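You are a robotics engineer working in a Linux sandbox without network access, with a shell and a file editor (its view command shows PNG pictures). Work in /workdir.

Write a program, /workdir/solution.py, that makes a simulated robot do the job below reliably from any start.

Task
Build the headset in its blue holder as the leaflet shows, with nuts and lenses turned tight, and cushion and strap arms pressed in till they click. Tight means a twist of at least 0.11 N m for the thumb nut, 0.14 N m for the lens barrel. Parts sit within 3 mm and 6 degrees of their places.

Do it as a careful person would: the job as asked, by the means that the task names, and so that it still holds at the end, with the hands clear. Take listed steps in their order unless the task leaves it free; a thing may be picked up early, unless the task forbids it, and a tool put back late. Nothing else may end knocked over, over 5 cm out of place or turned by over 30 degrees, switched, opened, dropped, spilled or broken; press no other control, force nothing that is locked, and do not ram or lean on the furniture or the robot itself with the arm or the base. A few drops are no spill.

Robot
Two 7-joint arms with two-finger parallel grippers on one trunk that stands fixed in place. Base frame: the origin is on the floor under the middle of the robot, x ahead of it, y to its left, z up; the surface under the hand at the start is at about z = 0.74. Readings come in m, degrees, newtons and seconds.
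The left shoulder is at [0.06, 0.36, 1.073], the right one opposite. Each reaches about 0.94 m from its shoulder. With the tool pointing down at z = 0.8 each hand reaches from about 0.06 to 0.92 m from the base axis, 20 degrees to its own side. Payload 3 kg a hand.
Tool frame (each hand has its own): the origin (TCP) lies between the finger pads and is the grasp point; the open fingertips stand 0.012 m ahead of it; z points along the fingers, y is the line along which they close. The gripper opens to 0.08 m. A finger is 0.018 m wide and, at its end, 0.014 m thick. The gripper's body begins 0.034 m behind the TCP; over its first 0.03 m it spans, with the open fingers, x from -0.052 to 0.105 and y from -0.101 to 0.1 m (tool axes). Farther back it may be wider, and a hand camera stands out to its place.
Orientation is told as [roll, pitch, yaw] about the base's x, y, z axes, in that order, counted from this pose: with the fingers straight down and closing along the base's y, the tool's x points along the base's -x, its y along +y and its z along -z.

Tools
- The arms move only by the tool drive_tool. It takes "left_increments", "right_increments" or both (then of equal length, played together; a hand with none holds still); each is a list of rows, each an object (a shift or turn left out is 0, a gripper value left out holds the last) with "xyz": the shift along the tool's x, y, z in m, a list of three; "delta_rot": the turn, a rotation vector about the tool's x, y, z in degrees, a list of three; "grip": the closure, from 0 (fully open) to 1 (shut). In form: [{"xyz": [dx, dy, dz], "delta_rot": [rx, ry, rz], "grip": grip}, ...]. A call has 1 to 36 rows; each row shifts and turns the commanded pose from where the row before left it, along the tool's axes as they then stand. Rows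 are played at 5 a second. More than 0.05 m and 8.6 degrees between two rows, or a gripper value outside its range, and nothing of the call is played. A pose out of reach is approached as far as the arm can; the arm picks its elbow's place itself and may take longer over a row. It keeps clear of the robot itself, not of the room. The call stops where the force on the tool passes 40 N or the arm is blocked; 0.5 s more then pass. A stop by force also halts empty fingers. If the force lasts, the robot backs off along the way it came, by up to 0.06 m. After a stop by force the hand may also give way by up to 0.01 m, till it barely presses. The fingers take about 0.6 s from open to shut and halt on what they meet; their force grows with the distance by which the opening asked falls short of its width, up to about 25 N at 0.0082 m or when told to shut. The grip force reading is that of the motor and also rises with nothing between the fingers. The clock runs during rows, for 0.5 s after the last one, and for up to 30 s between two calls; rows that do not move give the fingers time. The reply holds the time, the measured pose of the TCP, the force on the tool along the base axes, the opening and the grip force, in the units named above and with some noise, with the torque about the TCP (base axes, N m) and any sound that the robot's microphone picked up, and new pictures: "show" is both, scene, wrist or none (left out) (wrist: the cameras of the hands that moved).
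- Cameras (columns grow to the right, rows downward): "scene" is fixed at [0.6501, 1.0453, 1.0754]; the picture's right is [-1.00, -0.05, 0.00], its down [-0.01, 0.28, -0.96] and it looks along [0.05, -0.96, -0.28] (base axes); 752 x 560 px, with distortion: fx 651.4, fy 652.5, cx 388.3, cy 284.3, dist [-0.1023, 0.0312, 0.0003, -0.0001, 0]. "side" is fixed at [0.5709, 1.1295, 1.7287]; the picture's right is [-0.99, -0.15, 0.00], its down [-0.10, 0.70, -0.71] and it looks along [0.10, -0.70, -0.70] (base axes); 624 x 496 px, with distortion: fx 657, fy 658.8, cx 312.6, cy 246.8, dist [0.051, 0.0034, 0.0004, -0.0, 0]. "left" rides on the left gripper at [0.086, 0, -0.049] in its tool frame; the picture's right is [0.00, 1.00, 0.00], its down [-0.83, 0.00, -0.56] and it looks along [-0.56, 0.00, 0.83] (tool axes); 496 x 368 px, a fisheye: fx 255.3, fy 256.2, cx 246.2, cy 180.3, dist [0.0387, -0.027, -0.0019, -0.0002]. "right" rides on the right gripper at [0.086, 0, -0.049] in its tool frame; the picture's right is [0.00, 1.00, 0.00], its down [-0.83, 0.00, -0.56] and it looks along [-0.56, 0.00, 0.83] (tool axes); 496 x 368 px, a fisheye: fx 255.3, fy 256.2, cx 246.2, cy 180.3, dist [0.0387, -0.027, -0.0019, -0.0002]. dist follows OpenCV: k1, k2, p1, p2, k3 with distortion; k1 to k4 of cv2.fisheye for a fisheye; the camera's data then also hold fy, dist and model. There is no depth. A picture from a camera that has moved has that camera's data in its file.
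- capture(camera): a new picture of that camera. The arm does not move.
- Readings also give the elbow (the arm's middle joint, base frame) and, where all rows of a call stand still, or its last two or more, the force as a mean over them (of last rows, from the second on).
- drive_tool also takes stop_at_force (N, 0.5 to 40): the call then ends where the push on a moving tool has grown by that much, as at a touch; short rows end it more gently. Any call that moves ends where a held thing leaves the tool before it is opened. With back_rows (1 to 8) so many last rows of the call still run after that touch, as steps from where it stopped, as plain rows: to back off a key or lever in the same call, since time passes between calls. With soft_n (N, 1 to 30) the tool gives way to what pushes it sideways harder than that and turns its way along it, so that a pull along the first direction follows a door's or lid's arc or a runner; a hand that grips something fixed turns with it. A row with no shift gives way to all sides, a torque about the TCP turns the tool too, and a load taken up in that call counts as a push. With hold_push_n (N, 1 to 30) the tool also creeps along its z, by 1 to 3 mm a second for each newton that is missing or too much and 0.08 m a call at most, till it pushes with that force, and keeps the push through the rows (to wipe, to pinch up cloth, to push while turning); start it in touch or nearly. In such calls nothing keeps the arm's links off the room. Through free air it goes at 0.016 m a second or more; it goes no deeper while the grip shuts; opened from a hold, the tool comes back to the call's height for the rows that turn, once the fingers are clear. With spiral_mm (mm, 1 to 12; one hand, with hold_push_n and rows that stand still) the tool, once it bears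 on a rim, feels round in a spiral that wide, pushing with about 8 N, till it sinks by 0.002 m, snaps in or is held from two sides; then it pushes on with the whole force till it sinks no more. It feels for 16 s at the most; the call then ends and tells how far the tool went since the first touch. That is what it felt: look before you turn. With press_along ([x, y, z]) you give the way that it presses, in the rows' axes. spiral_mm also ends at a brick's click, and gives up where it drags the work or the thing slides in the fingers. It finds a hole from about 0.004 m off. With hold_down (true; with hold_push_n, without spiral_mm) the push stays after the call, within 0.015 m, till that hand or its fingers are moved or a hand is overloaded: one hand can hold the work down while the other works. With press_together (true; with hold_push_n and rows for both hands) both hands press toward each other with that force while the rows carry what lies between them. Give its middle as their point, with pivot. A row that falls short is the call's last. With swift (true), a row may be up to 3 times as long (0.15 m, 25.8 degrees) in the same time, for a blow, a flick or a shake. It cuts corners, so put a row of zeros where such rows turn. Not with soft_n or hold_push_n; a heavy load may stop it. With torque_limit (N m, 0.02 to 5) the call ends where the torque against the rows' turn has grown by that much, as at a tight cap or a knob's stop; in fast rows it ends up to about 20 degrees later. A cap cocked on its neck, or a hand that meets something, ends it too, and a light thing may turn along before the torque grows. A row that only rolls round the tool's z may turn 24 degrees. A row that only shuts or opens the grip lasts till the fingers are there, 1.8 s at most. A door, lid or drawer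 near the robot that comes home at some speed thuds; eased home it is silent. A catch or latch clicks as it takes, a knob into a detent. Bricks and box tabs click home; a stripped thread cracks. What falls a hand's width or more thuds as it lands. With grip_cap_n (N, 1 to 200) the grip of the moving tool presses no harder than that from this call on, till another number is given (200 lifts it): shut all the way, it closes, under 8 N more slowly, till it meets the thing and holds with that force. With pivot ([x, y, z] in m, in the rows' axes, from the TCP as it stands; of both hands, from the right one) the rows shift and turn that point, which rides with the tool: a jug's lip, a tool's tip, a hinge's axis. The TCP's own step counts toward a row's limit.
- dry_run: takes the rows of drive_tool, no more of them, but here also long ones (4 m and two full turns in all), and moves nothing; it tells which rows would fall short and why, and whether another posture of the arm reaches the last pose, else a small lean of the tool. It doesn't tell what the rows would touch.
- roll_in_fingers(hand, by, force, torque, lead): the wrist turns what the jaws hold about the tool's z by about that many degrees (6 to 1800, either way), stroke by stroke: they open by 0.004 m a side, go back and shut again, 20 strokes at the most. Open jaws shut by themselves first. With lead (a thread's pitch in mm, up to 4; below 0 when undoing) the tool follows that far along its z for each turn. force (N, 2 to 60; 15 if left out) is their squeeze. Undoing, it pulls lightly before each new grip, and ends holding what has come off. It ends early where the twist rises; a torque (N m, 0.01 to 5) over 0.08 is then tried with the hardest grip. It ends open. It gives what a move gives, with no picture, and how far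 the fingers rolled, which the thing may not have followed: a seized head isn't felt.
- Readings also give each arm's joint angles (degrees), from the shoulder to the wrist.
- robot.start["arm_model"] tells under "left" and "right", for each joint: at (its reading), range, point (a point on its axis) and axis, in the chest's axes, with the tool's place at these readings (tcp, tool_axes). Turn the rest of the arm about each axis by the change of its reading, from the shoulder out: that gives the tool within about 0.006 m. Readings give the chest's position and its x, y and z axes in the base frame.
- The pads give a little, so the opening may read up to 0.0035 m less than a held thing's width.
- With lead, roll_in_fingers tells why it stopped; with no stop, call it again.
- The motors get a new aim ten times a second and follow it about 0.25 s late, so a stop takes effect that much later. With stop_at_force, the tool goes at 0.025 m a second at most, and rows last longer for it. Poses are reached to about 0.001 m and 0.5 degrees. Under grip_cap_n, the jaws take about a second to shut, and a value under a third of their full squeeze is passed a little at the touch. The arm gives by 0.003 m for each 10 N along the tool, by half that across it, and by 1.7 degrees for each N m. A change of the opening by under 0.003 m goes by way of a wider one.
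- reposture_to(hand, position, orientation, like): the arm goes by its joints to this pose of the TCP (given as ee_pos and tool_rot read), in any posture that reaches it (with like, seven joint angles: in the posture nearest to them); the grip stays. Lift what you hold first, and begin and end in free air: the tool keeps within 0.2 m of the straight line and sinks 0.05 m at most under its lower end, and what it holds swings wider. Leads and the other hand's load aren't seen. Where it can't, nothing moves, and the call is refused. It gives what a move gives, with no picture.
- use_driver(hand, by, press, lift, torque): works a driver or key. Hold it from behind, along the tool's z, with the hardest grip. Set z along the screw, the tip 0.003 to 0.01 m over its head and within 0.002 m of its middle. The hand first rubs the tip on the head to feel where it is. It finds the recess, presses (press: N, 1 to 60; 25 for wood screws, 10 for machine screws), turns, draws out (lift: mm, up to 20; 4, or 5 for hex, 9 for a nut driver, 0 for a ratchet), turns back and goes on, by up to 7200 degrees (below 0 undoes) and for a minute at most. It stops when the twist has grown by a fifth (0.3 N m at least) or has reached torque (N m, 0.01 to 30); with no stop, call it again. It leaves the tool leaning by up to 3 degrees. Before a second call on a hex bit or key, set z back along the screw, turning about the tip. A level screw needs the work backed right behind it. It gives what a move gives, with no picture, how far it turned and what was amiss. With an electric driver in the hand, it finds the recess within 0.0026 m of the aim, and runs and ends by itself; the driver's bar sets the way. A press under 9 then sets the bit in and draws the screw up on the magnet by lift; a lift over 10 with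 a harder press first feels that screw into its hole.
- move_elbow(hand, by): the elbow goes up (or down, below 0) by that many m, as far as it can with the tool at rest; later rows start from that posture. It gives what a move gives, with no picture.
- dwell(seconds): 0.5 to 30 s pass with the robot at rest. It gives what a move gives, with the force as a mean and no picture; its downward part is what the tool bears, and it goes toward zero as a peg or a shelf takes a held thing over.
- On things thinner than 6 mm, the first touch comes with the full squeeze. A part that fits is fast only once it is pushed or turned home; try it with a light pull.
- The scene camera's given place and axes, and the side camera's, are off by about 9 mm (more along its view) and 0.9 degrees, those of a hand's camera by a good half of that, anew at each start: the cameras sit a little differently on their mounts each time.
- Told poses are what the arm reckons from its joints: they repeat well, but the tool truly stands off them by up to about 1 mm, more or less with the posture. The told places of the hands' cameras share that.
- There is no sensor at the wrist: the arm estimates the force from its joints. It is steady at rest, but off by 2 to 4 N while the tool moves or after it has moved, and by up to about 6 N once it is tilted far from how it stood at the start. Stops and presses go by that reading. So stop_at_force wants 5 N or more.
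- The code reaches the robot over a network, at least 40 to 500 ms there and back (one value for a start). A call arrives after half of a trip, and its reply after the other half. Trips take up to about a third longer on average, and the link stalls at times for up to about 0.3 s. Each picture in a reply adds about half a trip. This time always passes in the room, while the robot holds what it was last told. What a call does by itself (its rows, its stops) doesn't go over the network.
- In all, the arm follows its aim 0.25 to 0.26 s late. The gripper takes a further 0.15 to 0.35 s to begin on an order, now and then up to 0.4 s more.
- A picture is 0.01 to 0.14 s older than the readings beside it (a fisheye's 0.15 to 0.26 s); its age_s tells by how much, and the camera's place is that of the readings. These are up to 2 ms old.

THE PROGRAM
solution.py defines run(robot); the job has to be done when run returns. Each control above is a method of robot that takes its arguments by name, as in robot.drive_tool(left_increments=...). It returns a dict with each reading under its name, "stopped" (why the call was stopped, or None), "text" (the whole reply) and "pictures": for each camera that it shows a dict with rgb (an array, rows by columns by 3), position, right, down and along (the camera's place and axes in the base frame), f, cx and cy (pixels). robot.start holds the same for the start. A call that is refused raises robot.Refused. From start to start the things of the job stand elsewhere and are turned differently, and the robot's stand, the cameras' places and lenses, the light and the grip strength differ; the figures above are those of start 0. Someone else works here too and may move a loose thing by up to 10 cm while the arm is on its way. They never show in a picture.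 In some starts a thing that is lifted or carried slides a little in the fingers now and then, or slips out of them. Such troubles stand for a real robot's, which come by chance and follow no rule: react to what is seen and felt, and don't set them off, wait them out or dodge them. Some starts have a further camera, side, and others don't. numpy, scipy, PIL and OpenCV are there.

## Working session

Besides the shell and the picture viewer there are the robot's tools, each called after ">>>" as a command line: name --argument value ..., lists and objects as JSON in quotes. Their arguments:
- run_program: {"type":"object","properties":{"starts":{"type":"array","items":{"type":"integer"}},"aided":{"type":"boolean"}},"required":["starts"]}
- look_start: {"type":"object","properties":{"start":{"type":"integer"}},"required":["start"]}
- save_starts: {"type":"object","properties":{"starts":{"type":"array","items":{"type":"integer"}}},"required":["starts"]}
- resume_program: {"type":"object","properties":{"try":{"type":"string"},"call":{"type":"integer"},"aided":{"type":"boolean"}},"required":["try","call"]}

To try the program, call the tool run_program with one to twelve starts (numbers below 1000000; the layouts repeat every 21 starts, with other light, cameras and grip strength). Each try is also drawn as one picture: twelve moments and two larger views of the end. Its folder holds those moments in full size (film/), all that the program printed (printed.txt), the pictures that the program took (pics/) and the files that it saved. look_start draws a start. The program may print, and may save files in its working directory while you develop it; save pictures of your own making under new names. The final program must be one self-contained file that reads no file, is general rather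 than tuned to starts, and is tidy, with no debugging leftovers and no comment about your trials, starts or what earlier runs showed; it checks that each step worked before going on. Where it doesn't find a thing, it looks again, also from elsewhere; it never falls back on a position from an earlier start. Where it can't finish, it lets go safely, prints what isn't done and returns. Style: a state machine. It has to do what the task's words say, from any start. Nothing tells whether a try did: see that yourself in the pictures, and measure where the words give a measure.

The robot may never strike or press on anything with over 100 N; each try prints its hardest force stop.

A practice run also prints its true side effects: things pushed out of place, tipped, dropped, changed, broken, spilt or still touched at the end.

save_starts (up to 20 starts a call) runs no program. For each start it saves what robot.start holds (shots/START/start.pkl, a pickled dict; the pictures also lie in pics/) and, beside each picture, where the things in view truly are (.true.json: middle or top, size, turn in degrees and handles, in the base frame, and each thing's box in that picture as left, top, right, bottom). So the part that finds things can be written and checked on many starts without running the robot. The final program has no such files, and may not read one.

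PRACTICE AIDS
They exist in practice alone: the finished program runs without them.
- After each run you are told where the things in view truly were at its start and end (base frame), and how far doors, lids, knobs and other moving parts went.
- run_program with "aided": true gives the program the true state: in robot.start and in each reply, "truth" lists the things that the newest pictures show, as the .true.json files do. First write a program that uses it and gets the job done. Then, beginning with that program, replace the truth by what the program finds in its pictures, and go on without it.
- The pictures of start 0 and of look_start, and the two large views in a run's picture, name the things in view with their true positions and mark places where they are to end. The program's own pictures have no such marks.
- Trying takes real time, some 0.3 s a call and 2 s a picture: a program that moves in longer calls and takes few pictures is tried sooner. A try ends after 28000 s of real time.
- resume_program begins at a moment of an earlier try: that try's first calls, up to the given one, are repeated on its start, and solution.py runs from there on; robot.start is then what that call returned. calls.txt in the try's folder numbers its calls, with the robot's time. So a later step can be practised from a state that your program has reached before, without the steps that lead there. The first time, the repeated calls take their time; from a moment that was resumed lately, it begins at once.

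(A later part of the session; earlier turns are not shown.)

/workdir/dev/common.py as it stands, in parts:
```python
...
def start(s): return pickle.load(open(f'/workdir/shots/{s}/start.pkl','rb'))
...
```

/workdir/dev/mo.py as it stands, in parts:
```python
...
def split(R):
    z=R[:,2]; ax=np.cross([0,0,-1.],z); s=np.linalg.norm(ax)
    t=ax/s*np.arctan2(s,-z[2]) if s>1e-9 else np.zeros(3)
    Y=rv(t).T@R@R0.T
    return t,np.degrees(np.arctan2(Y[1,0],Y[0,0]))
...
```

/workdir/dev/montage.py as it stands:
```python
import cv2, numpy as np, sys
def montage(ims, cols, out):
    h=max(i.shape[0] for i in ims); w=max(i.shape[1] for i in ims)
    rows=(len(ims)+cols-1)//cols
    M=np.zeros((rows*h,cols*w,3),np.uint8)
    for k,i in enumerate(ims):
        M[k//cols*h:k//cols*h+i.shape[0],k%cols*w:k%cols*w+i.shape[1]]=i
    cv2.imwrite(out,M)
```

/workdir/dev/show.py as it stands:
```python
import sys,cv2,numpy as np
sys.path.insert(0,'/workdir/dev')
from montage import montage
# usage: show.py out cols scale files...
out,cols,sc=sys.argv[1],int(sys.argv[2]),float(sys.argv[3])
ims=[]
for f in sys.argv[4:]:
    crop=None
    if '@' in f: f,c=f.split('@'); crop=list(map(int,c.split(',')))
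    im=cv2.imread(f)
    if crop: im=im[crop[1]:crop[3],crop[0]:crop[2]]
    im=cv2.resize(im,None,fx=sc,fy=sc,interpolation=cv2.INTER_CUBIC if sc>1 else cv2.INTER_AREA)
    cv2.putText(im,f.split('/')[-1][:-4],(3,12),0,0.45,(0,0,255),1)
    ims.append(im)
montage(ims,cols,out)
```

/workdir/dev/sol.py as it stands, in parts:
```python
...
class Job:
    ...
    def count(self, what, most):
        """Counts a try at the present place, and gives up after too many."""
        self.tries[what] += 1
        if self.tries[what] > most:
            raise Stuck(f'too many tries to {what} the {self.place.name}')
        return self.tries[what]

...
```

View /workdir/runs/065_start105/film.png

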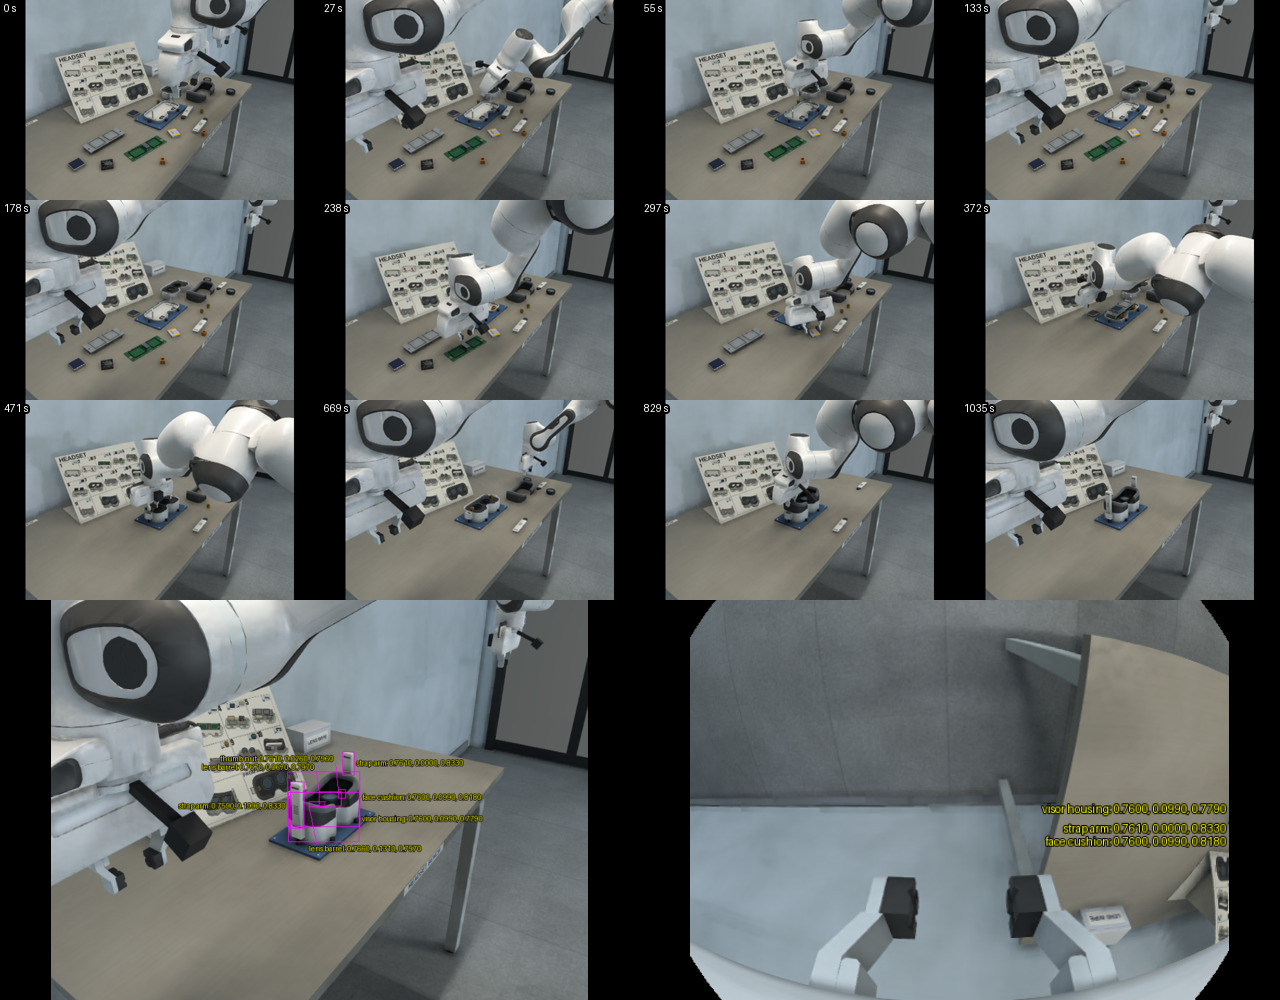

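```bash
cd /workdir; for s in 102 103 104 105 106 107 108 109 110 111 112 113; do echo "== $s"; grep -n -i "left the\|thud\|crack\|blocked\|refus" runs/065_start$s/calls.txt | cut -c1-220; done; tail -60 runs/065_start105/calls.txt | cut -c1-200
```

```text
== 102
== 103
== 104
== 105
== 106
== 107
== 108
== 109
== 110
== 111
== 112
== 113
388 932.5 s capture
389 933.8 s drive_tool
390 935.7 s drive_tool
391 936.9 s drive_tool
392 937.0 s capture
393 941.5 s drive_tool
394 943.7 s drive_tool
395 944.7 s drive_tool
396 946.1 s drive_tool
397 947.4 s drive_tool
398 950.6 s drive_tool
399 950.6 s capture
400 951.9 s drive_tool
401 953.9 s drive_tool
402 955.5 s drive_tool
403 955.5 s capture
404 960.2 s drive_tool
405 960.3 s capture
406 962.6 s drive_tool
407 965.1 s drive_tool
408 965.2 s capture
409 966.5 s drive_tool
410 970.2 s drive_tool
411 970.3 s capture
412 971.4 s drive_tool
413 972.6 s drive_tool
414 974.0 s drive_tool
415 974.1 s capture
416 979.3 s drive_tool
417 984.5 s drive_tool
418 984.6 s capture
419 985.9 s drive_tool
420 987.8 s drive_tool
421 989.2 s drive_tool
422 989.2 s capture
423 996.1 s drive_tool
424 996.3 s capture
425 998.5 s drive_tool
426 1001.1 s drive_tool
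427 1001.2 s capture
428 1002.4 s drive_tool
429 1004.3 s drive_tool
430 1008.2 s drive_tool
431 1009.2 s drive_tool
432 1010.7 s drive_tool
433 1010.7 s capture
434 1012.5 s drive_tool
435 1012.6 s capture
436 1013.9 s drive_tool
437 1015.8 s drive_tool
438 1019.7 s drive_tool
439 1020.7 s drive_tool
440 1023.8 s drive_tool
441 1023.8 s capture
442 1025.0 s drive_tool
443 1026.3 s drive_tool
444 1027.7 s drive_tool
445 1027.8 s capture
446 1029.6 s drive_tool
447 1035.3 s drive_tool
```

```bash
cd /workdir; ls runs/065_start105/pics | grep png | tail -32 | tr '\n' ' '; ls runs/065_start105/film; grep -h "truly, at the end" -r runs/*/printed.txt | head -1 | cut -c1-100; ls runs/065_start105
```

```text
379_left.png 386_left.png 388_left.png 392_left.png 394_left.png 396_left.png 399_left.png 410_left.png 412_left.png 416_left.png 420_left.png 422_left.png 425_left.png 427_left.png 429_left.png 431_left.png 434_left.png 438_left.png 445_left.png 449_left.png 451_left.png 454_left.png 457_left.png 461_left.png 465_right.png 469_right.png 471_right.png 474_right.png 480_right.png 482_right.png 488_right.png 492_right.png 00_0s.png
01_27s.png
02_55s.png
03_133s.png
04_178s.png
05_238s.png
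06_297s.png
07_372s.png
08_471s.png
09_669s.png
10_829s.png
11_1035s.png
calls.txt
film
film.png
pics
printed.txt
solution.py
```

```bash
cd /workdir; P=runs/065_start105/pics; python3 dev/show.py v/s105a.png 4 0.8 $P/416_left.png $P/420_left.png $P/422_left.png $P/425_left.png $P/427_left.png $P/429_left.png $P/431_left.png $P/434_left.png $P/438_left.png $P/445_left.png $P/449_left.png $P/451_left.png $P/454_left.png $P/457_left.png $P/461_left.png $P/492_right.png; python3 -c "
from PIL import Image
print(Image.open('runs/065_start105/film/11_1035s.png').size)"
```

```text
(640, 400)
```

View /workdir/v/s105a.png

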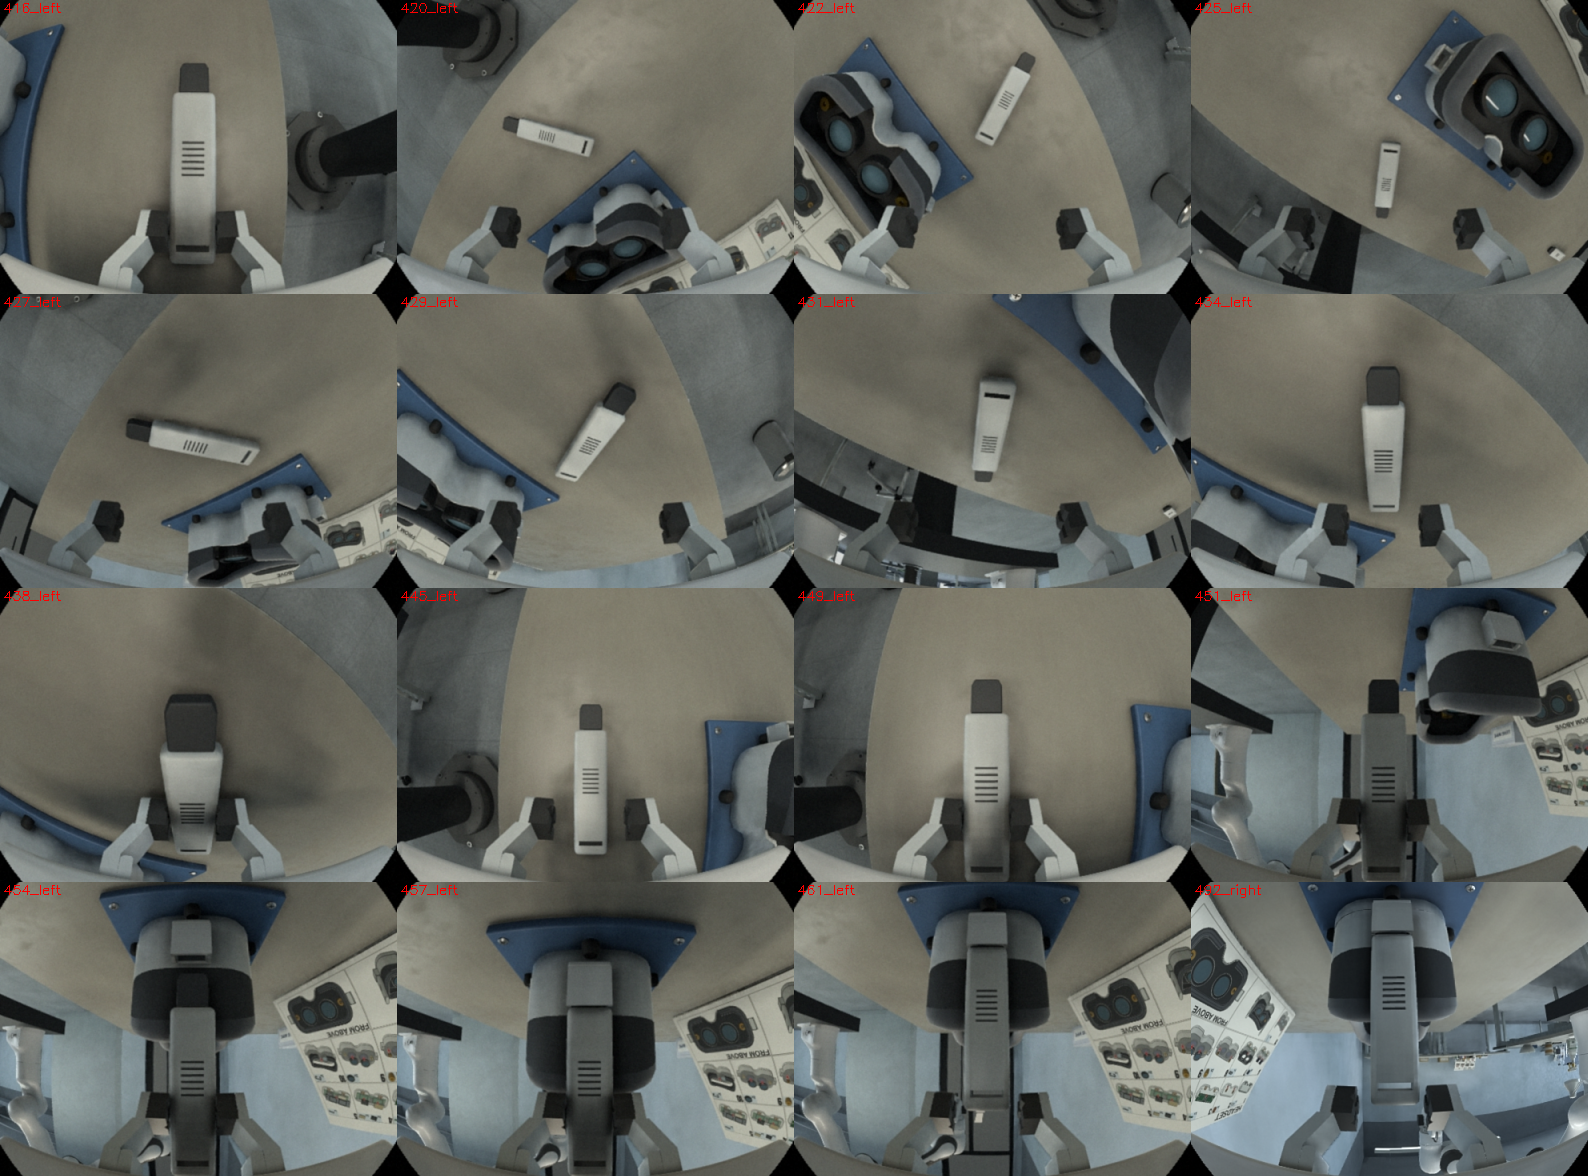

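```bash
cd /workdir; cat > dev/loc.py <<'E'
import sys,glob,re,os
for d in sorted(glob.glob('runs/%s_start*'%sys.argv[1])):
    calls=[l.split() for l in open(d+'/calls.txt') if l.strip() and l.split()[0].isdigit()]
    s=''.join({'capture':'c','drive_tool':'d','roll_in_fingers':'r','reposture_to':'p'}.get(c[3],'?') for c in calls)
    pics=sorted(p for p in os.listdir(d+'/pics') if p.endswith('.png') and not p.startswith('000'))
    caps=[i for i,ch in enumerate(s) if ch=='c']
    out=[]
    for m in re.finditer(r'(?:d{1,3}c){3}(?:d{1,2}c){3,}',s):
        if m.start()>50:
            k=[j for j,i in enumerate(caps) if i>=m.start()][0]
            n=m.group().count('c')
            out.append((calls[m.start()][0],calls[m.start()][1],n,pics[k-1],pics[k],pics[min(k+n-1,len(pics)-1)]))
    print(d,len(pics),len(caps),'rolls',s.count('r'),out)
E
python3 dev/loc.py 065
```

```text
runs/065_start102 115 115 rolls 4 [('161', '335.9', 6, '181_left.png', '192_left.png', '207_left.png'), ('356', '829.2', 6, '395_left.png', '401_left.png', '415_left.png'), ('371', '853.4', 6, '415_left.png', '419_left.png', '434_left.png'), ('389', '886.1', 6, '434_left.png', '438_left.png', '455_right.png')]
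runs/065_start103 117 117 rolls 4 [('89', '246.0', 6, '110_left.png', '114_left.png', '130_left.png'), ('155', '389.8', 6, '179_left.png', '188_left.png', '203_left.png'), ('342', '941.1', 6, '382_right.png', '388_right.png', '402_right.png'), ('363', '982.2', 6, '402_right.png', '412_right.png', '428_left.png'), ('382', '1030.7', 6, '428_left.png', '432_left.png', '448_right.png')]
runs/065_start104 115 115 rolls 4 [('79', '184.6', 6, '096_left.png', '101_left.png', '117_left.png'), ('337', '821.3', 6, '376_right.png', '383_right.png', '396_right.png'), ('356', '857.2', 6, '400_right.png', '404_left.png', '418_left.png')]
runs/065_start105 128 128 rolls 4 [('97', '227.4', 6, '117_left.png', '121_left.png', '137_left.png'), ('147', '307.8', 7, '172_left.png', '176_left.png', '194_left.png'), ('200', '393.4', 6, '230_left.png', '234_left.png', '250_right.png'), ('342', '804.2', 6, '379_left.png', '386_left.png', '399_left.png'), ('367', '850.4', 9, '410_left.png', '412_left.png', '434_left.png')]
runs/065_start106 116 116 rolls 6 [('79', '210.8', 6, '097_left.png', '101_left.png', '118_left.png'), ('348', '962.6', 6, '389_right.png', '396_right.png', '409_right.png'), ('363', '992.2', 6, '409_right.png', '413_right.png', '429_left.png'), ('382', '1037.3', 6, '429_left.png', '433_left.png', '449_right.png')]
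runs/065_start107 117 117 rolls 4 [('93', '247.3', 6, '116_left.png', '120_left.png', '136_left.png'), ('149', '366.9', 7, '179_left.png', '181_left.png', '199_left.png'), ('331', '890.6', 6, '373_left.png', '379_left.png', '394_right.png'), ('384', '1014.8', 6, '433_left.png', '437_left.png', '453_right.png')]
runs/065_start108 127 127 rolls 4 [('90', '222.9', 6, '112_left.png', '116_left.png', '132_left.png'), ('141', '317.6', 7, '169_right.png', '173_right.png', '192_left.png'), ('207', '449.9', 6, '241_right.png', '245_right.png', '260_right.png'), ('334', '845.8', 9, '380_right.png', '382_right.png', '403_right.png'), ('370', '943.5', 6, '418_right.png', '420_right.png', '433_right.png'), ('391', '990.5', 6, '433_right.png', '444_right.png', '459_left.png'), ('410', '1035.6', 6, '459_left.png', '463_left.png', '479_right.png')]
runs/065_start109 138 138 rolls 6 [('70', '199.1', 6, '089_left.png', '091_left.png', '106_left.png'), ('94', '244.9', 6, '117_left.png', '121_left.png', '137_left.png'), ('164', '388.5', 6, '189_left.png', '200_right.png', '215_right.png'), ('262', '589.0', 6, '300_right.png', '304_right.png', '319_right.png'), ('350', '929.8', 17, '393_right.png', '398_right.png', '436_right.png'), ('419', '1119.4', 6, '464_right.png', '471_right.png', '484_right.png'), ('467', '1224.1', 6, '518_left.png', '522_left.png', '538_right.png')]
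runs/065_start110 126 126 rolls 4 [('99', '287.9', 6, '121_left.png', '125_left.png', '143_left.png'), ('165', '431.0', 7, '194_left.png', '198_left.png', '215_left.png'), ('379', '1014.9', 6, '419_right.png', '426_right.png', '439_right.png'), ('400', '1054.5', 6, '439_right.png', '449_right.png', '465_left.png'), ('419', '1100.3', 6, '465_left.png', '469_left.png', '485_right.png')]
runs/065_start111 116 116 rolls 4 [('82', '199.0', 6, '102_left.png', '106_left.png', '122_left.png'), ('133', '286.3', 7, '159_left.png', '163_left.png', '181_left.png'), ('185', '365.7', 6, '215_left.png', '219_left.png', '236_right.png'), ('318', '770.8', 6, '357_left.png', '363_left.png', '378_right.png'), ('334', '800.3', 6, '378_right.png', '382_right.png', '398_left.png')]
runs/065_start112 199 199 rolls 4 [('97', '224.5', 6, '117_left.png', '121_left.png', '137_left.png'), ('161', '327.5', 7, '187_left.png', '192_left.png', '209_left.png'), ('385', '866.3', 6, '425_left.png', '431_left.png', '444_left.png'), ('404', '899.3', 44, '449_left.png', '451_left.png', '551_left.png'), ('527', '1364.7', 16, '578_left.png', '583_left.png', '615_left.png')]
runs/065_start113 128 128 rolls 4 [('66', '164.6', 9, '082_left.png', '086_left.png', '112_right.png'), ('120', '322.6', 6, '146_left.png', '150_left.png', '165_left.png'), ('188', '429.3', 6, '213_left.png', '223_left.png', '238_left.png'), ('380', '921.9', 6, '420_left.png', '427_left.png', '441_right.png'), ('403', '968.0', 6, '441_right.png', '453_left.png', '467_left.png'), ('421', '1008.1', 6, '467_left.png', '471_left.png', '487_right.png')]
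```

View /workdir/runs/065_start112/film.png

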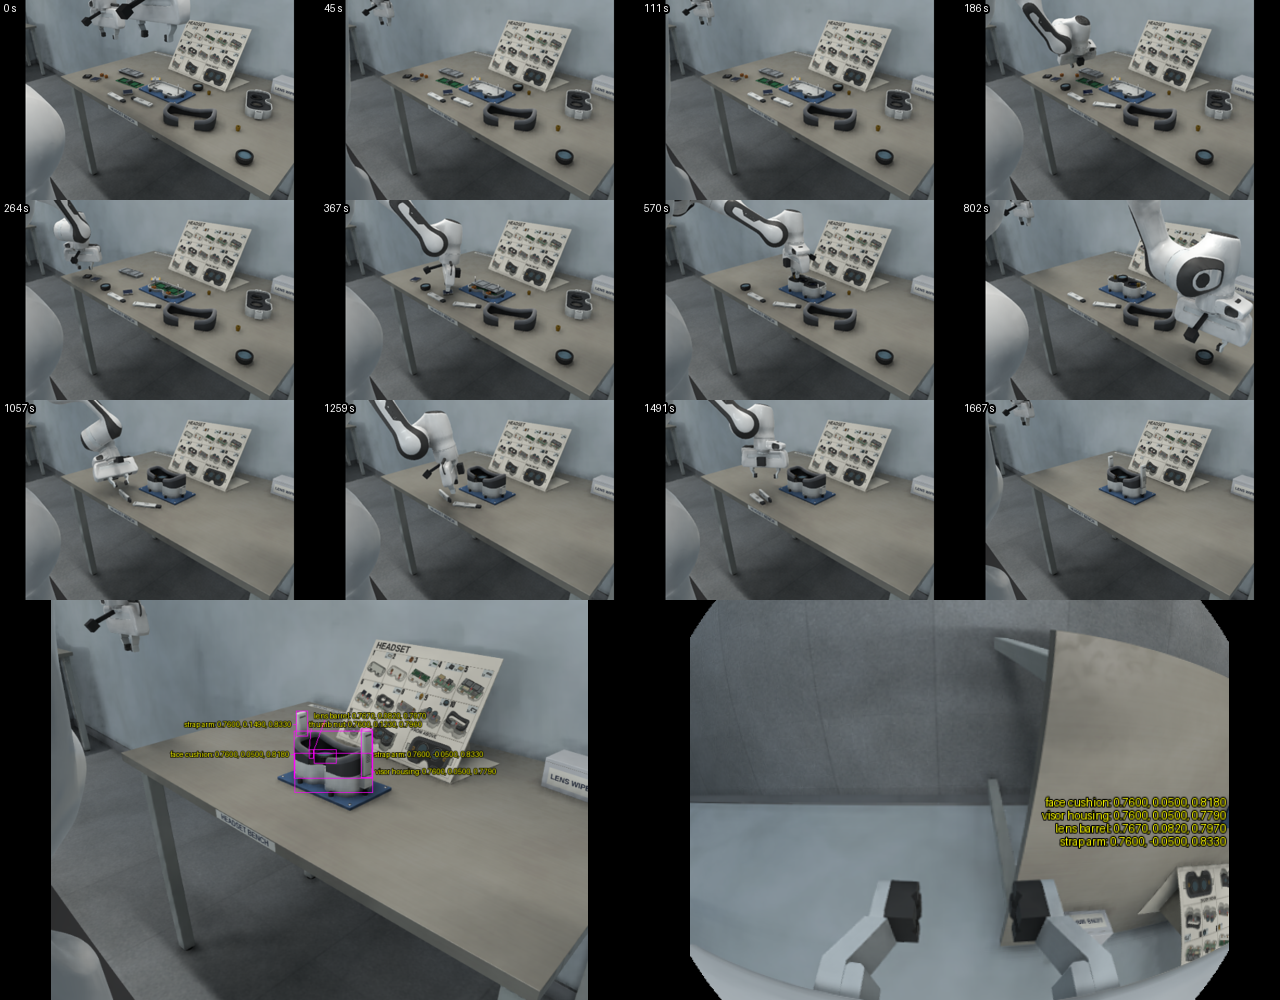

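```bash
cd /workdir; P=runs/065_start112/pics; L=$(ls $P | grep png | awk -F_ '$1>=444 && $1<=560' | sed "s|^|$P/|"); echo $L | wc -w; python3 dev/show.py v/s112a.png 8 0.5 $L; L=$(ls $P | grep png | awk -F_ '$1>560' | sed "s|^|$P/|"); echo $L | wc -w;  python3 dev/show.py v/s112b.png 8 0.5 $L
```

```text
47
42
```

View /workdir/v/s112a.png

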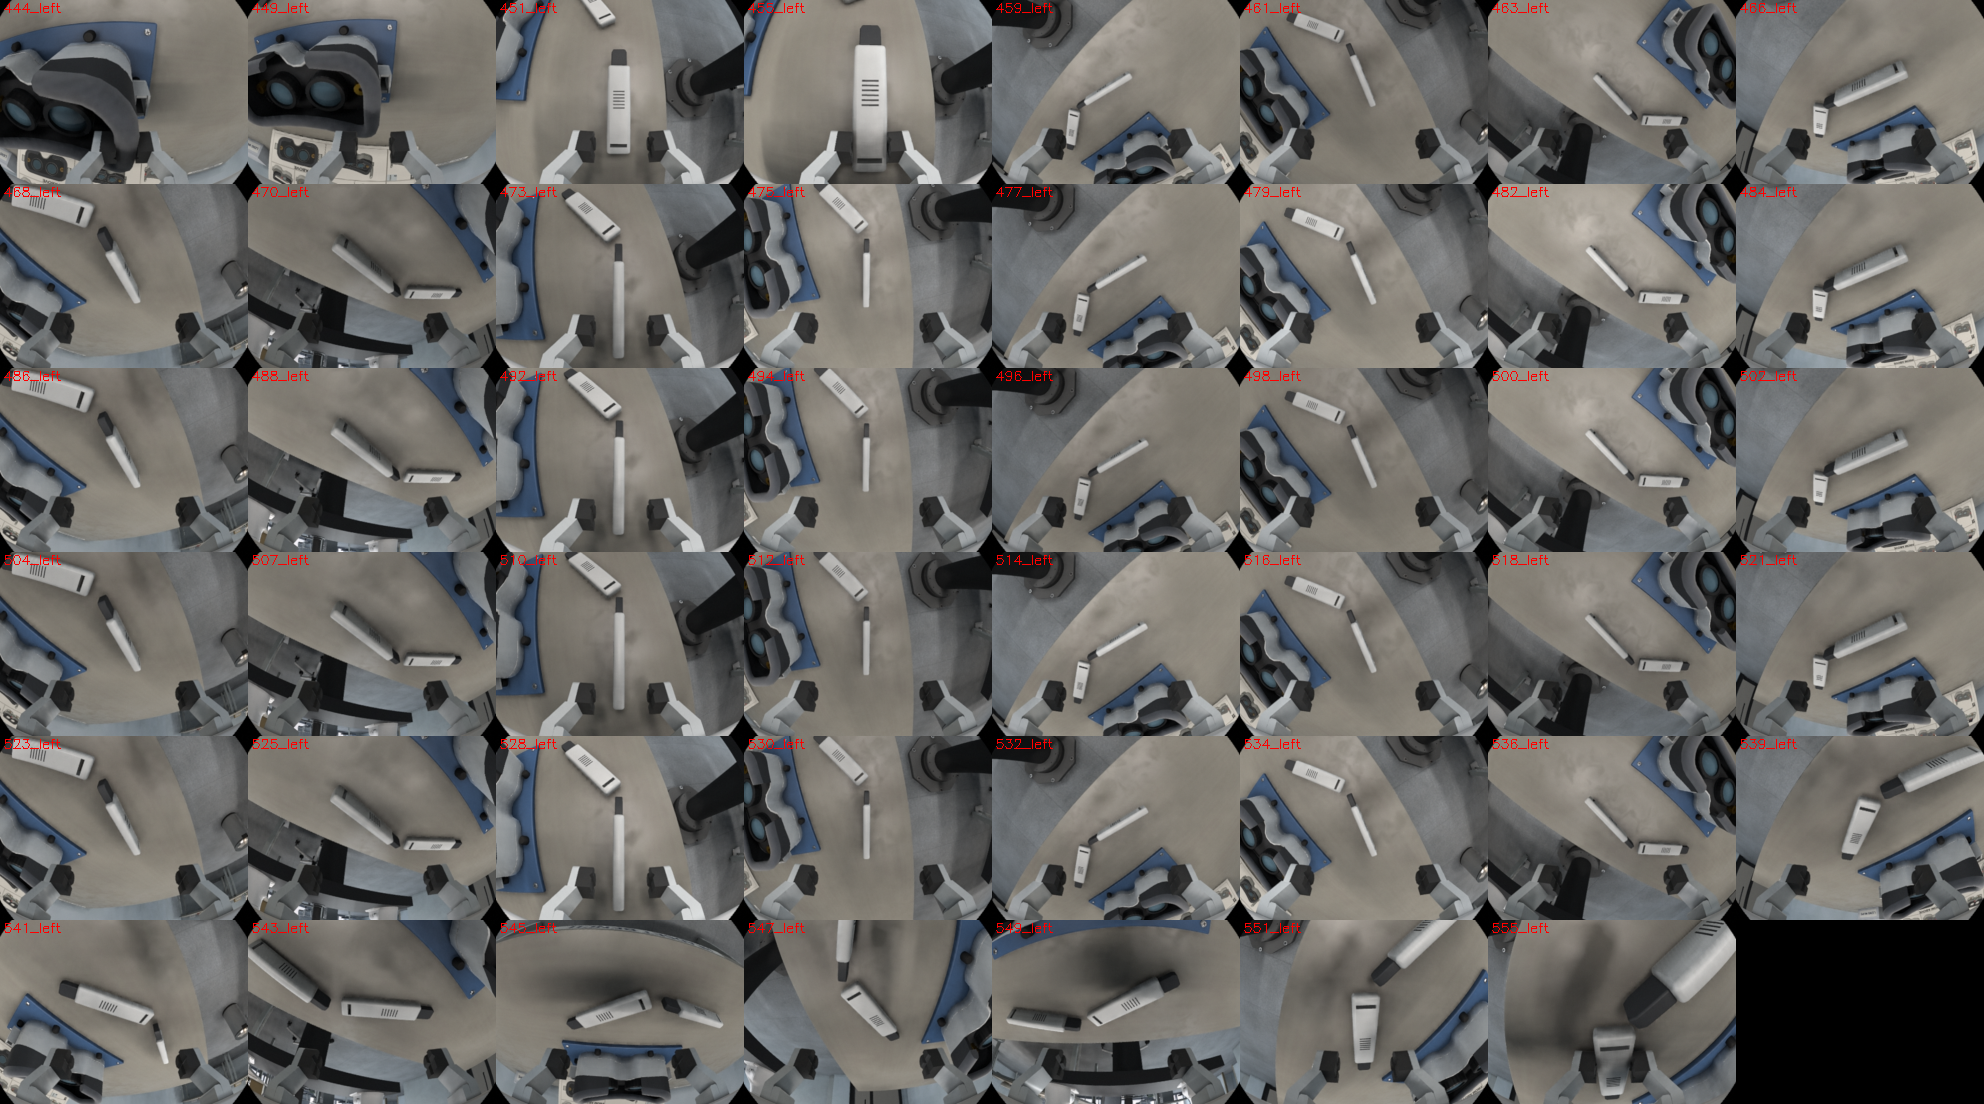

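View /workdir/v/s112b.png

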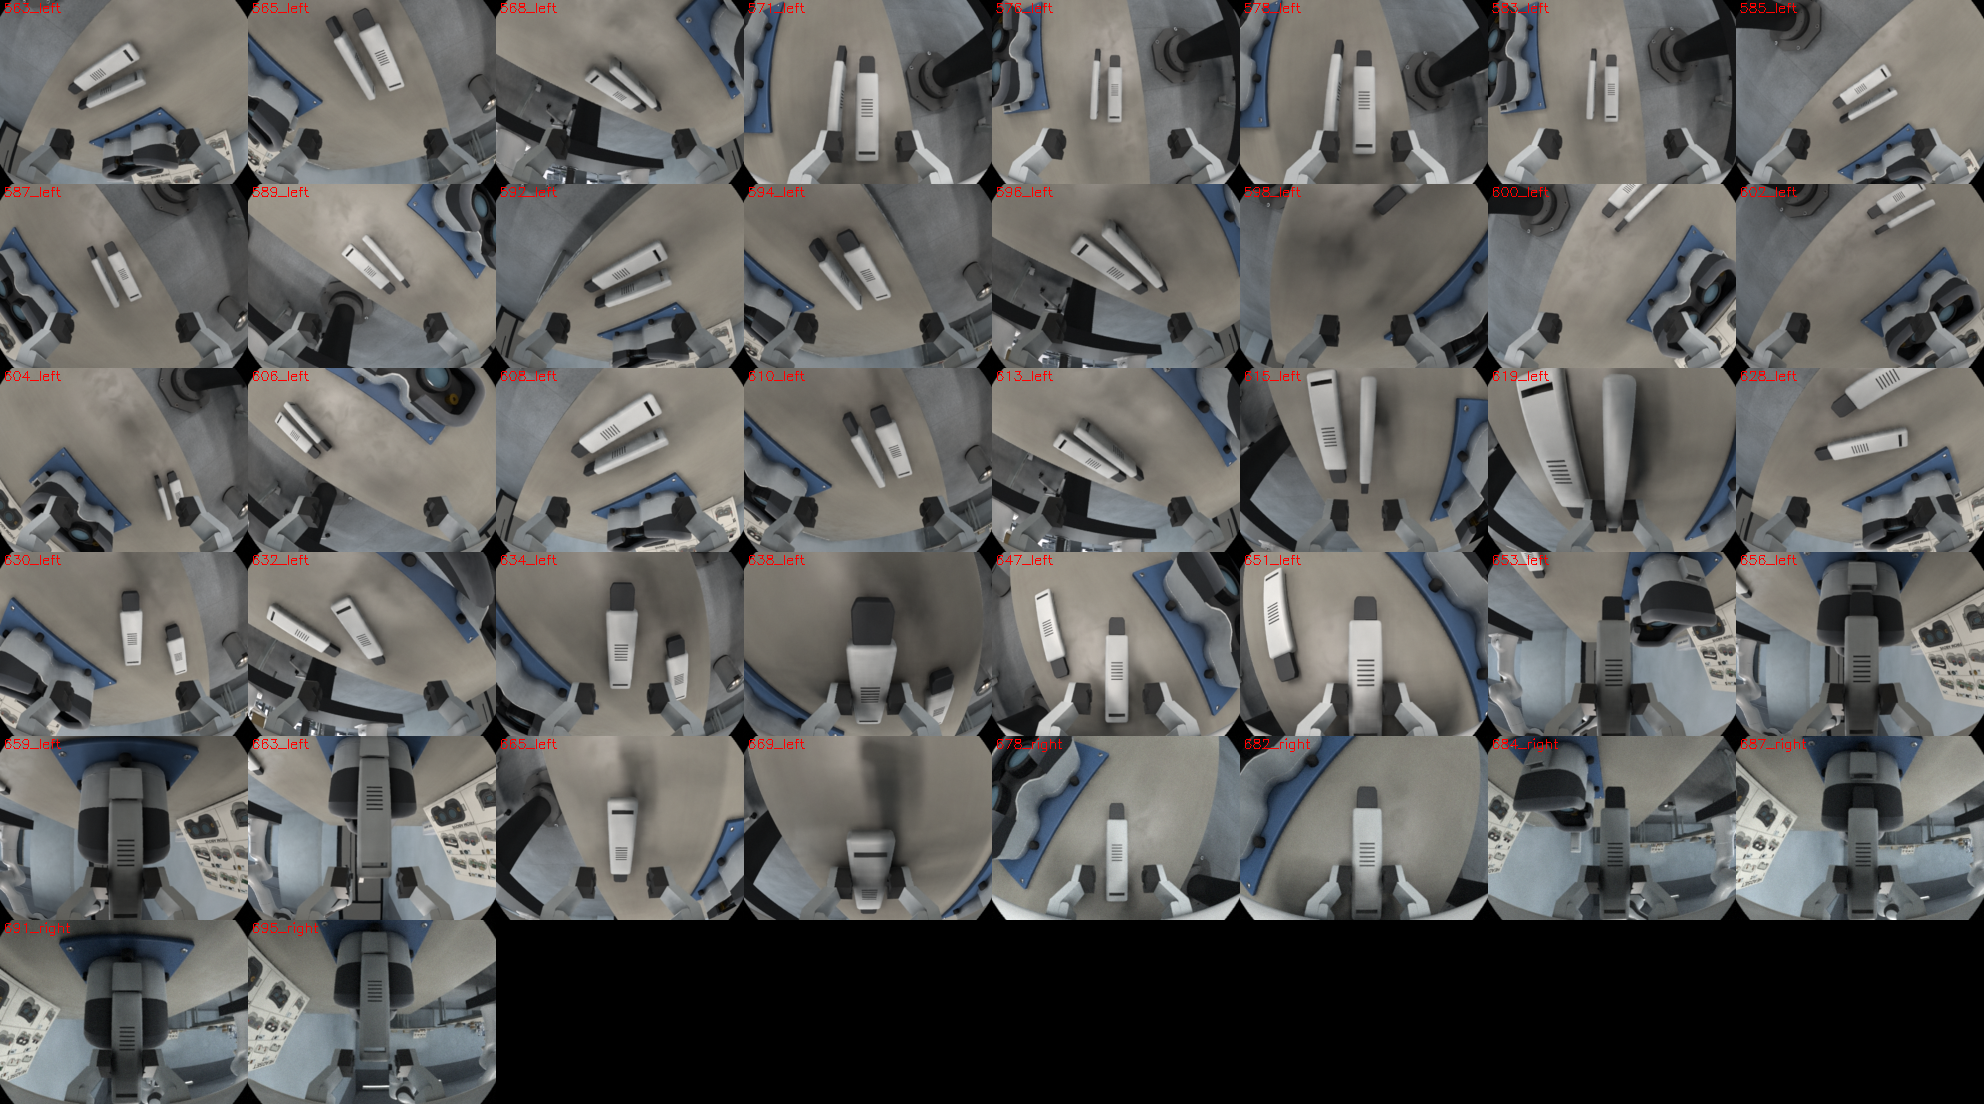

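```bash
cd /workdir; cat dev/harness.py; echo ------; cat dev/pv.py; echo ------; cat dev/tt.py; echo -----; cat runs/065_start112/pics/466_left.json; ls dev
```

```text
"""dev wrapper: logs calls and fits, checkpoints the job at each state, resumes"""
import sys,os,pickle,json,time,io,traceback,glob
sys.path.insert(0,'/workdir/dev')
import numpy as np, sol
from sol import *
np.set_printoptions(suppress=True,linewidth=220,precision=2)
LOG=open('log.txt','w'); FITS=[]; REPLIES=[]
def log(*a): print(*a,file=LOG,flush=True)
def f(x,n=1): return '['+' '.join(('%.*f'%(n,v)) for v in np.ravel(x))+']'
def short(t):
    for a,b in (('stopped in row','STOP'),(' (left hand)',''),(' (right hand)',''),(': the force on the tool changed by as much as was asked',' force'),("; the commanded pose now lies on the row's line, as far along as the tool got",''),('; the commanded pose is now the measured one',' cmd=meas')): t=t.replace(a,b)
    return t
class Wrap:
    def __init__(s,robot,n): s.r=robot; s.start=robot.start; s.n=n; s.job=None; s.Refused=robot.Refused
    def __getattr__(s,name):
        def call(**k):
            s.n+=1
            try: r=getattr(s.r,name)(**k)
            except Exception as e: log('#%d'%s.n,name,'REFUSED',e); raise
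            for p in r.get('pictures',{}).values(): p['n']=s.n
            h=k.get('hand') or k.get('camera') or ('left' if 'left_increments' in k else 'right')
            o=' '.join('%s=%s'%(a.replace('stop_at_force','saf'),b) for a,b in k.items() if 'increments' not in a and a not in('hand','camera','press_along'))
            extra=[l for l in r['text'].split('\n') if l.strip() and not l.startswith(('left_','right_','chest ','t:')) and 'allow a turn' not in l and 'pics/' not in l]
            if h+'_ee_pos' in r:
                ax=Rotation.from_euler('xyz',r[h+'_tool_rot'],degrees=True).as_matrix()@DOWN; T=frame(ax,np.array(r[h+'_ee_pos'])*1e3); j=s.job; rel=''
                if j is not None and j.held is not None and j.plan is not None: rel='pg'+f(np.r_[(inverse(j.holder)@T@j.held)[:3,3]-(inverse(j.holder)@j.plan.goal)[:3,3],turn_of(inverse(j.holder)@T@j.held@inverse(j.plan.goal)@j.holder)],2)
                log('  #%d %.0fs'%(s.n,r['t']),h[0].upper(),name if name!='drive_tool' else '%dr'%len(k[h+'_increments']),o or '',f(T[:3,3]),rel or f(r[h+'_tool_rot']),'w%.1f'%(r[h+'_width']*1e3),'F',f(r[h+'_ft_force']),'Tz %.2f'%r[h+'_torque'][2],'q'+f(r[h+'_joint angles'],0),short(' | '.join(extra))[:400])
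            if r.get('stopped') and 'changed by as much' not in r['stopped']: log('      STOPPED',r['stopped'])
            if name=='capture' and 'truth' in r and s.job.plan is not None:
                j=s.job; T=r['truth']; T=T['things'] if isinstance(T,dict) else T; w=j.part.kind.name.split()[-1]; near=j.plan.arm.pose[:2,3]
                hit=sorted([t for t in T if t['name'].endswith(w)],key=lambda t:np.hypot(*(np.array(t['centre'][:2])*1e3-near)))[:1]
                for t in hit: log('      TRUE',t['name'],t['centre'],'yaw',t['yaw'],'tilt',t['tilt'],t['foot_top_z'])
            elif h+'_ee_pos' not in r and name!='capture': log('  #%d'%s.n,name,' | '.join(extra)[:400])
            return r
        return call
def names(job):
    d={id(p.kind.shape):p.kind.name for p in job.places}; d.update({id(job.holder_shape):'holder',id(job.cover_shape):'cover',id(job.stand_shape):'stand',id(job.leaflet_shape):'leaflet'}); return d
def shapes(job):
    d={p.kind.name:p.kind.shape for p in job.places}; d.update(holder=job.holder_shape,stand=job.stand_shape,leaflet=job.leaflet_shape); return d
def save(job,state,n):
    class P(pickle.Pickler):
        def persistent_id(s,o):
            if isinstance(o,Kind): return ('kind',o.name)
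            if isinstance(o,Place): return ('place',o.name)
            if isinstance(o,Arm): return ('arm',o.hand)
    os.makedirs('ck',exist_ok=True)
    d={k:v for k,v in vars(job).items() if k not in('arms','places','views') and not isinstance(v,Shape) and not callable(v)}
    P(open('ck/%d.pkl'%n,'wb')).dump((d,[p.filled for p in job.places],[a.mount for a in job.arms],state))
def load(job,path):
    class U(pickle.Unpickler):
        def persistent_load(s,i): return {'kind':{p.kind.name:p.kind for p in job.places},'place':{p.name:p for p in job.places},'arm':{a.hand:a for a in job.arms}}[i[0]][i[1]]
    d,fl,ms,state=U(open(path,'rb')).load(); vars(job).update(d)
    for p,x in zip(job.places,fl): p.filled=x is not None and x is not False
    for a,m in zip(job.arms,ms): a.mount=m; a.covers=job.assembly()[:1] if job.holder is not None else ()
    for p in job.loose:
        p.grasps=p.kind.grasps
    if job.plan and not (job.plan.grasp.landing is None or isinstance(job.plan.grasp.landing,np.ndarray)):
        g=job.plan.grasp; job.plan=job.plan._replace(grasp=Grasp(g[0],g[1],g[3],g[4]))
    return state
def main(robot,resume=None,until=None,patch=None):
    n=resume[1] if resume else 0
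    w=Wrap(robot,n); w.start=dict(w.start); w.start.setdefault('pictures',{})
    if resume and 'left_ee_pos' not in w.start: w.start=dict(w.dwell(seconds=.5))
    job=Job(w); w.job=job; N=names(job); state='find_holder'
    if resume: state=load(job,'/workdir/runs/%s/ck/%d.pkl'%resume); log('resumed',resume,state)
    raw=sol.align
    def al(view,things,about,sigma,*a,**k):
        r=raw(view,things,about,sigma,*a,**k); st=[x.name for x in traceback.extract_stack()]
        if 'sightings' not in st and 'calibrate' not in st and not isinstance(view,Views):
            log('     fit p%s'%view.picture.get('n'),N.get(id(things[0][0])),'sup %.2f n%d'%(r.support,r.count),f(six_of(inverse(about)@r.change@about),2))
            FITS.append((view.picture.get('n'),view.tool,view.mount,view.width,[(N.get(id(s)),r.change@p) for s,p in things],[(N.get(id(s)),p) for s,p in (a[0] if a else k.get('others',()))]))
        return r
    sol.align=al
    raw2=sol.sightings
    def si(view,shape,*a,**k):
        r=raw2(view,shape,*a,**k)
        if state in('relocate','search') and [x for x in r if x.merit>.15] and shape is job.part.kind.shape or state in('find_holder','find_leaflet'): log('     seen p%s'%view.picture.get('n'),N.get(id(shape)),[(round(x.merit,2),f(six_of(x.pose)[[0,1,5]],0)) for x in r if x.merit>.1])
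        return r
    raw3=sol.tumbled_sighting; TUM=[]
    def ts(views,shape,spins,spot,reach,others,seats):
        r=raw3(views,shape,spins,spot,reach,others,seats)
        log('     TUMBLED',[v.picture.get('n') for v in views],N.get(id(shape)),'merit %.2f'%r.merit,'NEAR' if reach<130 else 'FAR',r.pose is not None and (f(apply(r.pose,shape.middle))+' yaw %.0f tilt %.0f'%(yaw_of(r.pose),tilt_of(r.pose))+' flat'*on_bench(r.pose)))
        TUM.append(([(v.picture.get('n'),v.tool,v.mount,v.width) for v in views],N.get(id(shape)),spins,spot,reach,[(N.get(id(s)),p) for s,p in others],r.merit,r.pose)); pickle.dump(TUM,open('tumbled.pkl','wb'))
        return r
    sol.tumbled_sighting=ts
    sol.sightings=si; sol.print=lambda *a:(print(*a),log(*a))
    if patch: patch(job,log)
    t0=time.time()
    try:
        while state:
            save(job,state,w.n); P=job.plan
            log('%s @%d'%(state.upper(),w.n),*([job.place.name,'<-',job.part.kind.name,P.arm.hand,'tilt %.0f'%(180-tilt_of(P.grasp.pose)),'final' if P.final else 'stage','cost %.1f'%P.cost,'open',P.opening,f(np.r_[job.part.pose[:3,3],yaw_of(job.part.pose),tilt_of(job.part.pose)])] if state=='approach' else []))
            if until and until(job,state): break
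            was=state
            state=job.step(getattr(job,state))
            state=state and state.__name__
            if was=='survey':
                log('  mounts',[f(six_of(inverse(MOUNT)@a.mount),2) for a in job.arms],'holder',f(six_of(job.holder),2)); log('  parts',[(p.kind.name.split()[-1],None if p.pose is None else f(np.r_[p.pose[:2,3],yaw_of(p.pose)],0)) for p in job.loose])
            if was=='find_leaflet': log('  leaflet',f(six_of(job.stand@inverse(LEAN))))
    except Stuck as e: log('STUCK',e); print('STUCK',e)
    except Exception: log(traceback.format_exc()); print(traceback.format_exc()[-1500:])
    finally: pickle.dump(FITS,open('fits.pkl','wb'))
    print('done',[p.name for p in job.places if p.filled][-1:],'calls',w.n,'real %.0f'%(time.time()-t0))
------
"""pv.py cols scale RUN:N ... -> v/a.png (plain pictures)"""
import sys; sys.path.insert(0,'/workdir/dev')
from fv import *
from PIL import Image,ImageDraw
cols,sc=int(sys.argv[1]),float(sys.argv[2]); ims=[]
for a in sys.argv[3:]:
    r,n=a.split(':'); pf=pic_files(r); n=min(k for k in pf if k>=int(n)); f=pf[n]; f=f if f.endswith('.png') else f+'.png'
    im=Image.open(f).convert('RGB'); im=im.resize((int(im.width*sc),int(im.height*sc)),Image.LANCZOS); ImageDraw.Draw(im).text((4,4),'%s:%d'%(r,n),fill=(255,255,0)); ims.append(im)
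w,h=ims[0].size; out=Image.new('RGB',(w*cols,h*-(-len(ims)//cols)))
for i,im in enumerate(ims): out.paste(im,(w*(i%cols),h*(i//cols)))
out.save('/workdir/v/a.png')
------
"""tt.py RUN[:i,j] ... : re-runs the tumbled sightings against the truth"""
import sys,time,os; sys.path.insert(0,'/workdir/dev')
from tv import *
import sol
from multiprocessing import Pool
def truths(r):
    out=[]; t=''
    for l in open(run_dir(r)+'/log.txt'):
        if 'TRUE' in l: t=l.split('TRUE ')[1].strip()
        if 'TUMBLED' in l: out.append(t)
    return out
KINDS={p.kind.name:p.kind for p in leaflet_places()}
def one(a):
    r,i=a; V,sh,spins,spot,reach,others,merit,pose=load_t(r,i); t0=time.time(); name=tumbled(r)[i][1]
    spins=KINDS[name].spins
    H=[p for s,p in others if s is SH["holder"]][0]; m,p=tumbled_sighting(V,sh,spins,spot,reach,others,[H@q.seat for q in leaflet_places() if q.kind.name==name]); t=truths(r)[i]; c=np.array(eval(t[t.index('['):t.index(']')+1]))*1e3; T=t.split()
    tilt=float(T[T.index('tilt')+1]); yaw=float(T[T.index('yaw')+1]); d=apply(p,sh.middle)-c
    return '%s:%d %-8s r%-3d m %.2f d %s tilt %.0f/%.0f yaw %.0f/%.0f %s %.0fs'%(r,i,name.split()[-1],reach,m,d.round(),tilt_of(p),tilt,yaw_of(p),yaw,'flat'*on_bench(p),time.time()-t0)
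if __name__=='__main__':
    jobs=[]
    for a in sys.argv[1:]:
        r,_,i=a.partition(':'); jobs+=[(r,k) for k in (map(int,i.split(',')) if i else range(int(os.environ.get('NEAR',0)),len(tumbled(r)),2))]
    cv2.setNumThreads(1)
    with Pool(2) as P:
        for l in P.imap(one,jobs): print(l,flush=True)
-----
{"position": [0.507, 0.2206, 0.8733], "right": [0.7077, 0.7065, -0.0016], "down": [0.5081, -0.5075, 0.696], "along": [0.4908, -0.4934, -0.718], "f": 255.3, "cx": 246.2, "cy": 180.3, "fy": 256.2, "dist": [0.0387, -0.027, -0.0019, -0.0002], "model": "fisheye", "age_s": 0.23}__pycache__
anyview.py
build.sh
bundle.py
caltest.py
ck.py
col.pkl
common.py
dimfit.py
dr.py
drops.json
drops.py
dv.py
ev.py
fall.py
fitstats.py
fv.py
harness.py
layouts.pkl
lg.sh
loc.py
mc.py
mc2.py
meas.py
mo.py
montage.py
neartest.py
p1.py
p2.py
p3.py
p4.py
p5.py
p6.py
p7.py
p8.py
p9.py
plantest.py
pv.py
px.py
seatcol.py
seatmiss.py
seats.py
seatz.py
sg.sh
show.py
siftcal.py
slides.py
sol.py
sol_037.py
sol_042.py
sol_053.py
sol_055.py
sol_060.py
sol_065.py
st.sh
sub.py
t1.py
t10.py
t11.py
t12.py
t13.py
t14.py
t15.py
t16.py
t17.py
t18.py
t19.py
t2.py
t20.py
t21.py
t22.py
t23.py
t24.py
t25.py
t26.py
t27.py
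t28.py
t29.py
t3.py
t4.py
t5.py
t6.py
t7.py
t8.py
t9.py
tc.py
tiptest.py
try.sh
tt.py
tv.py
```

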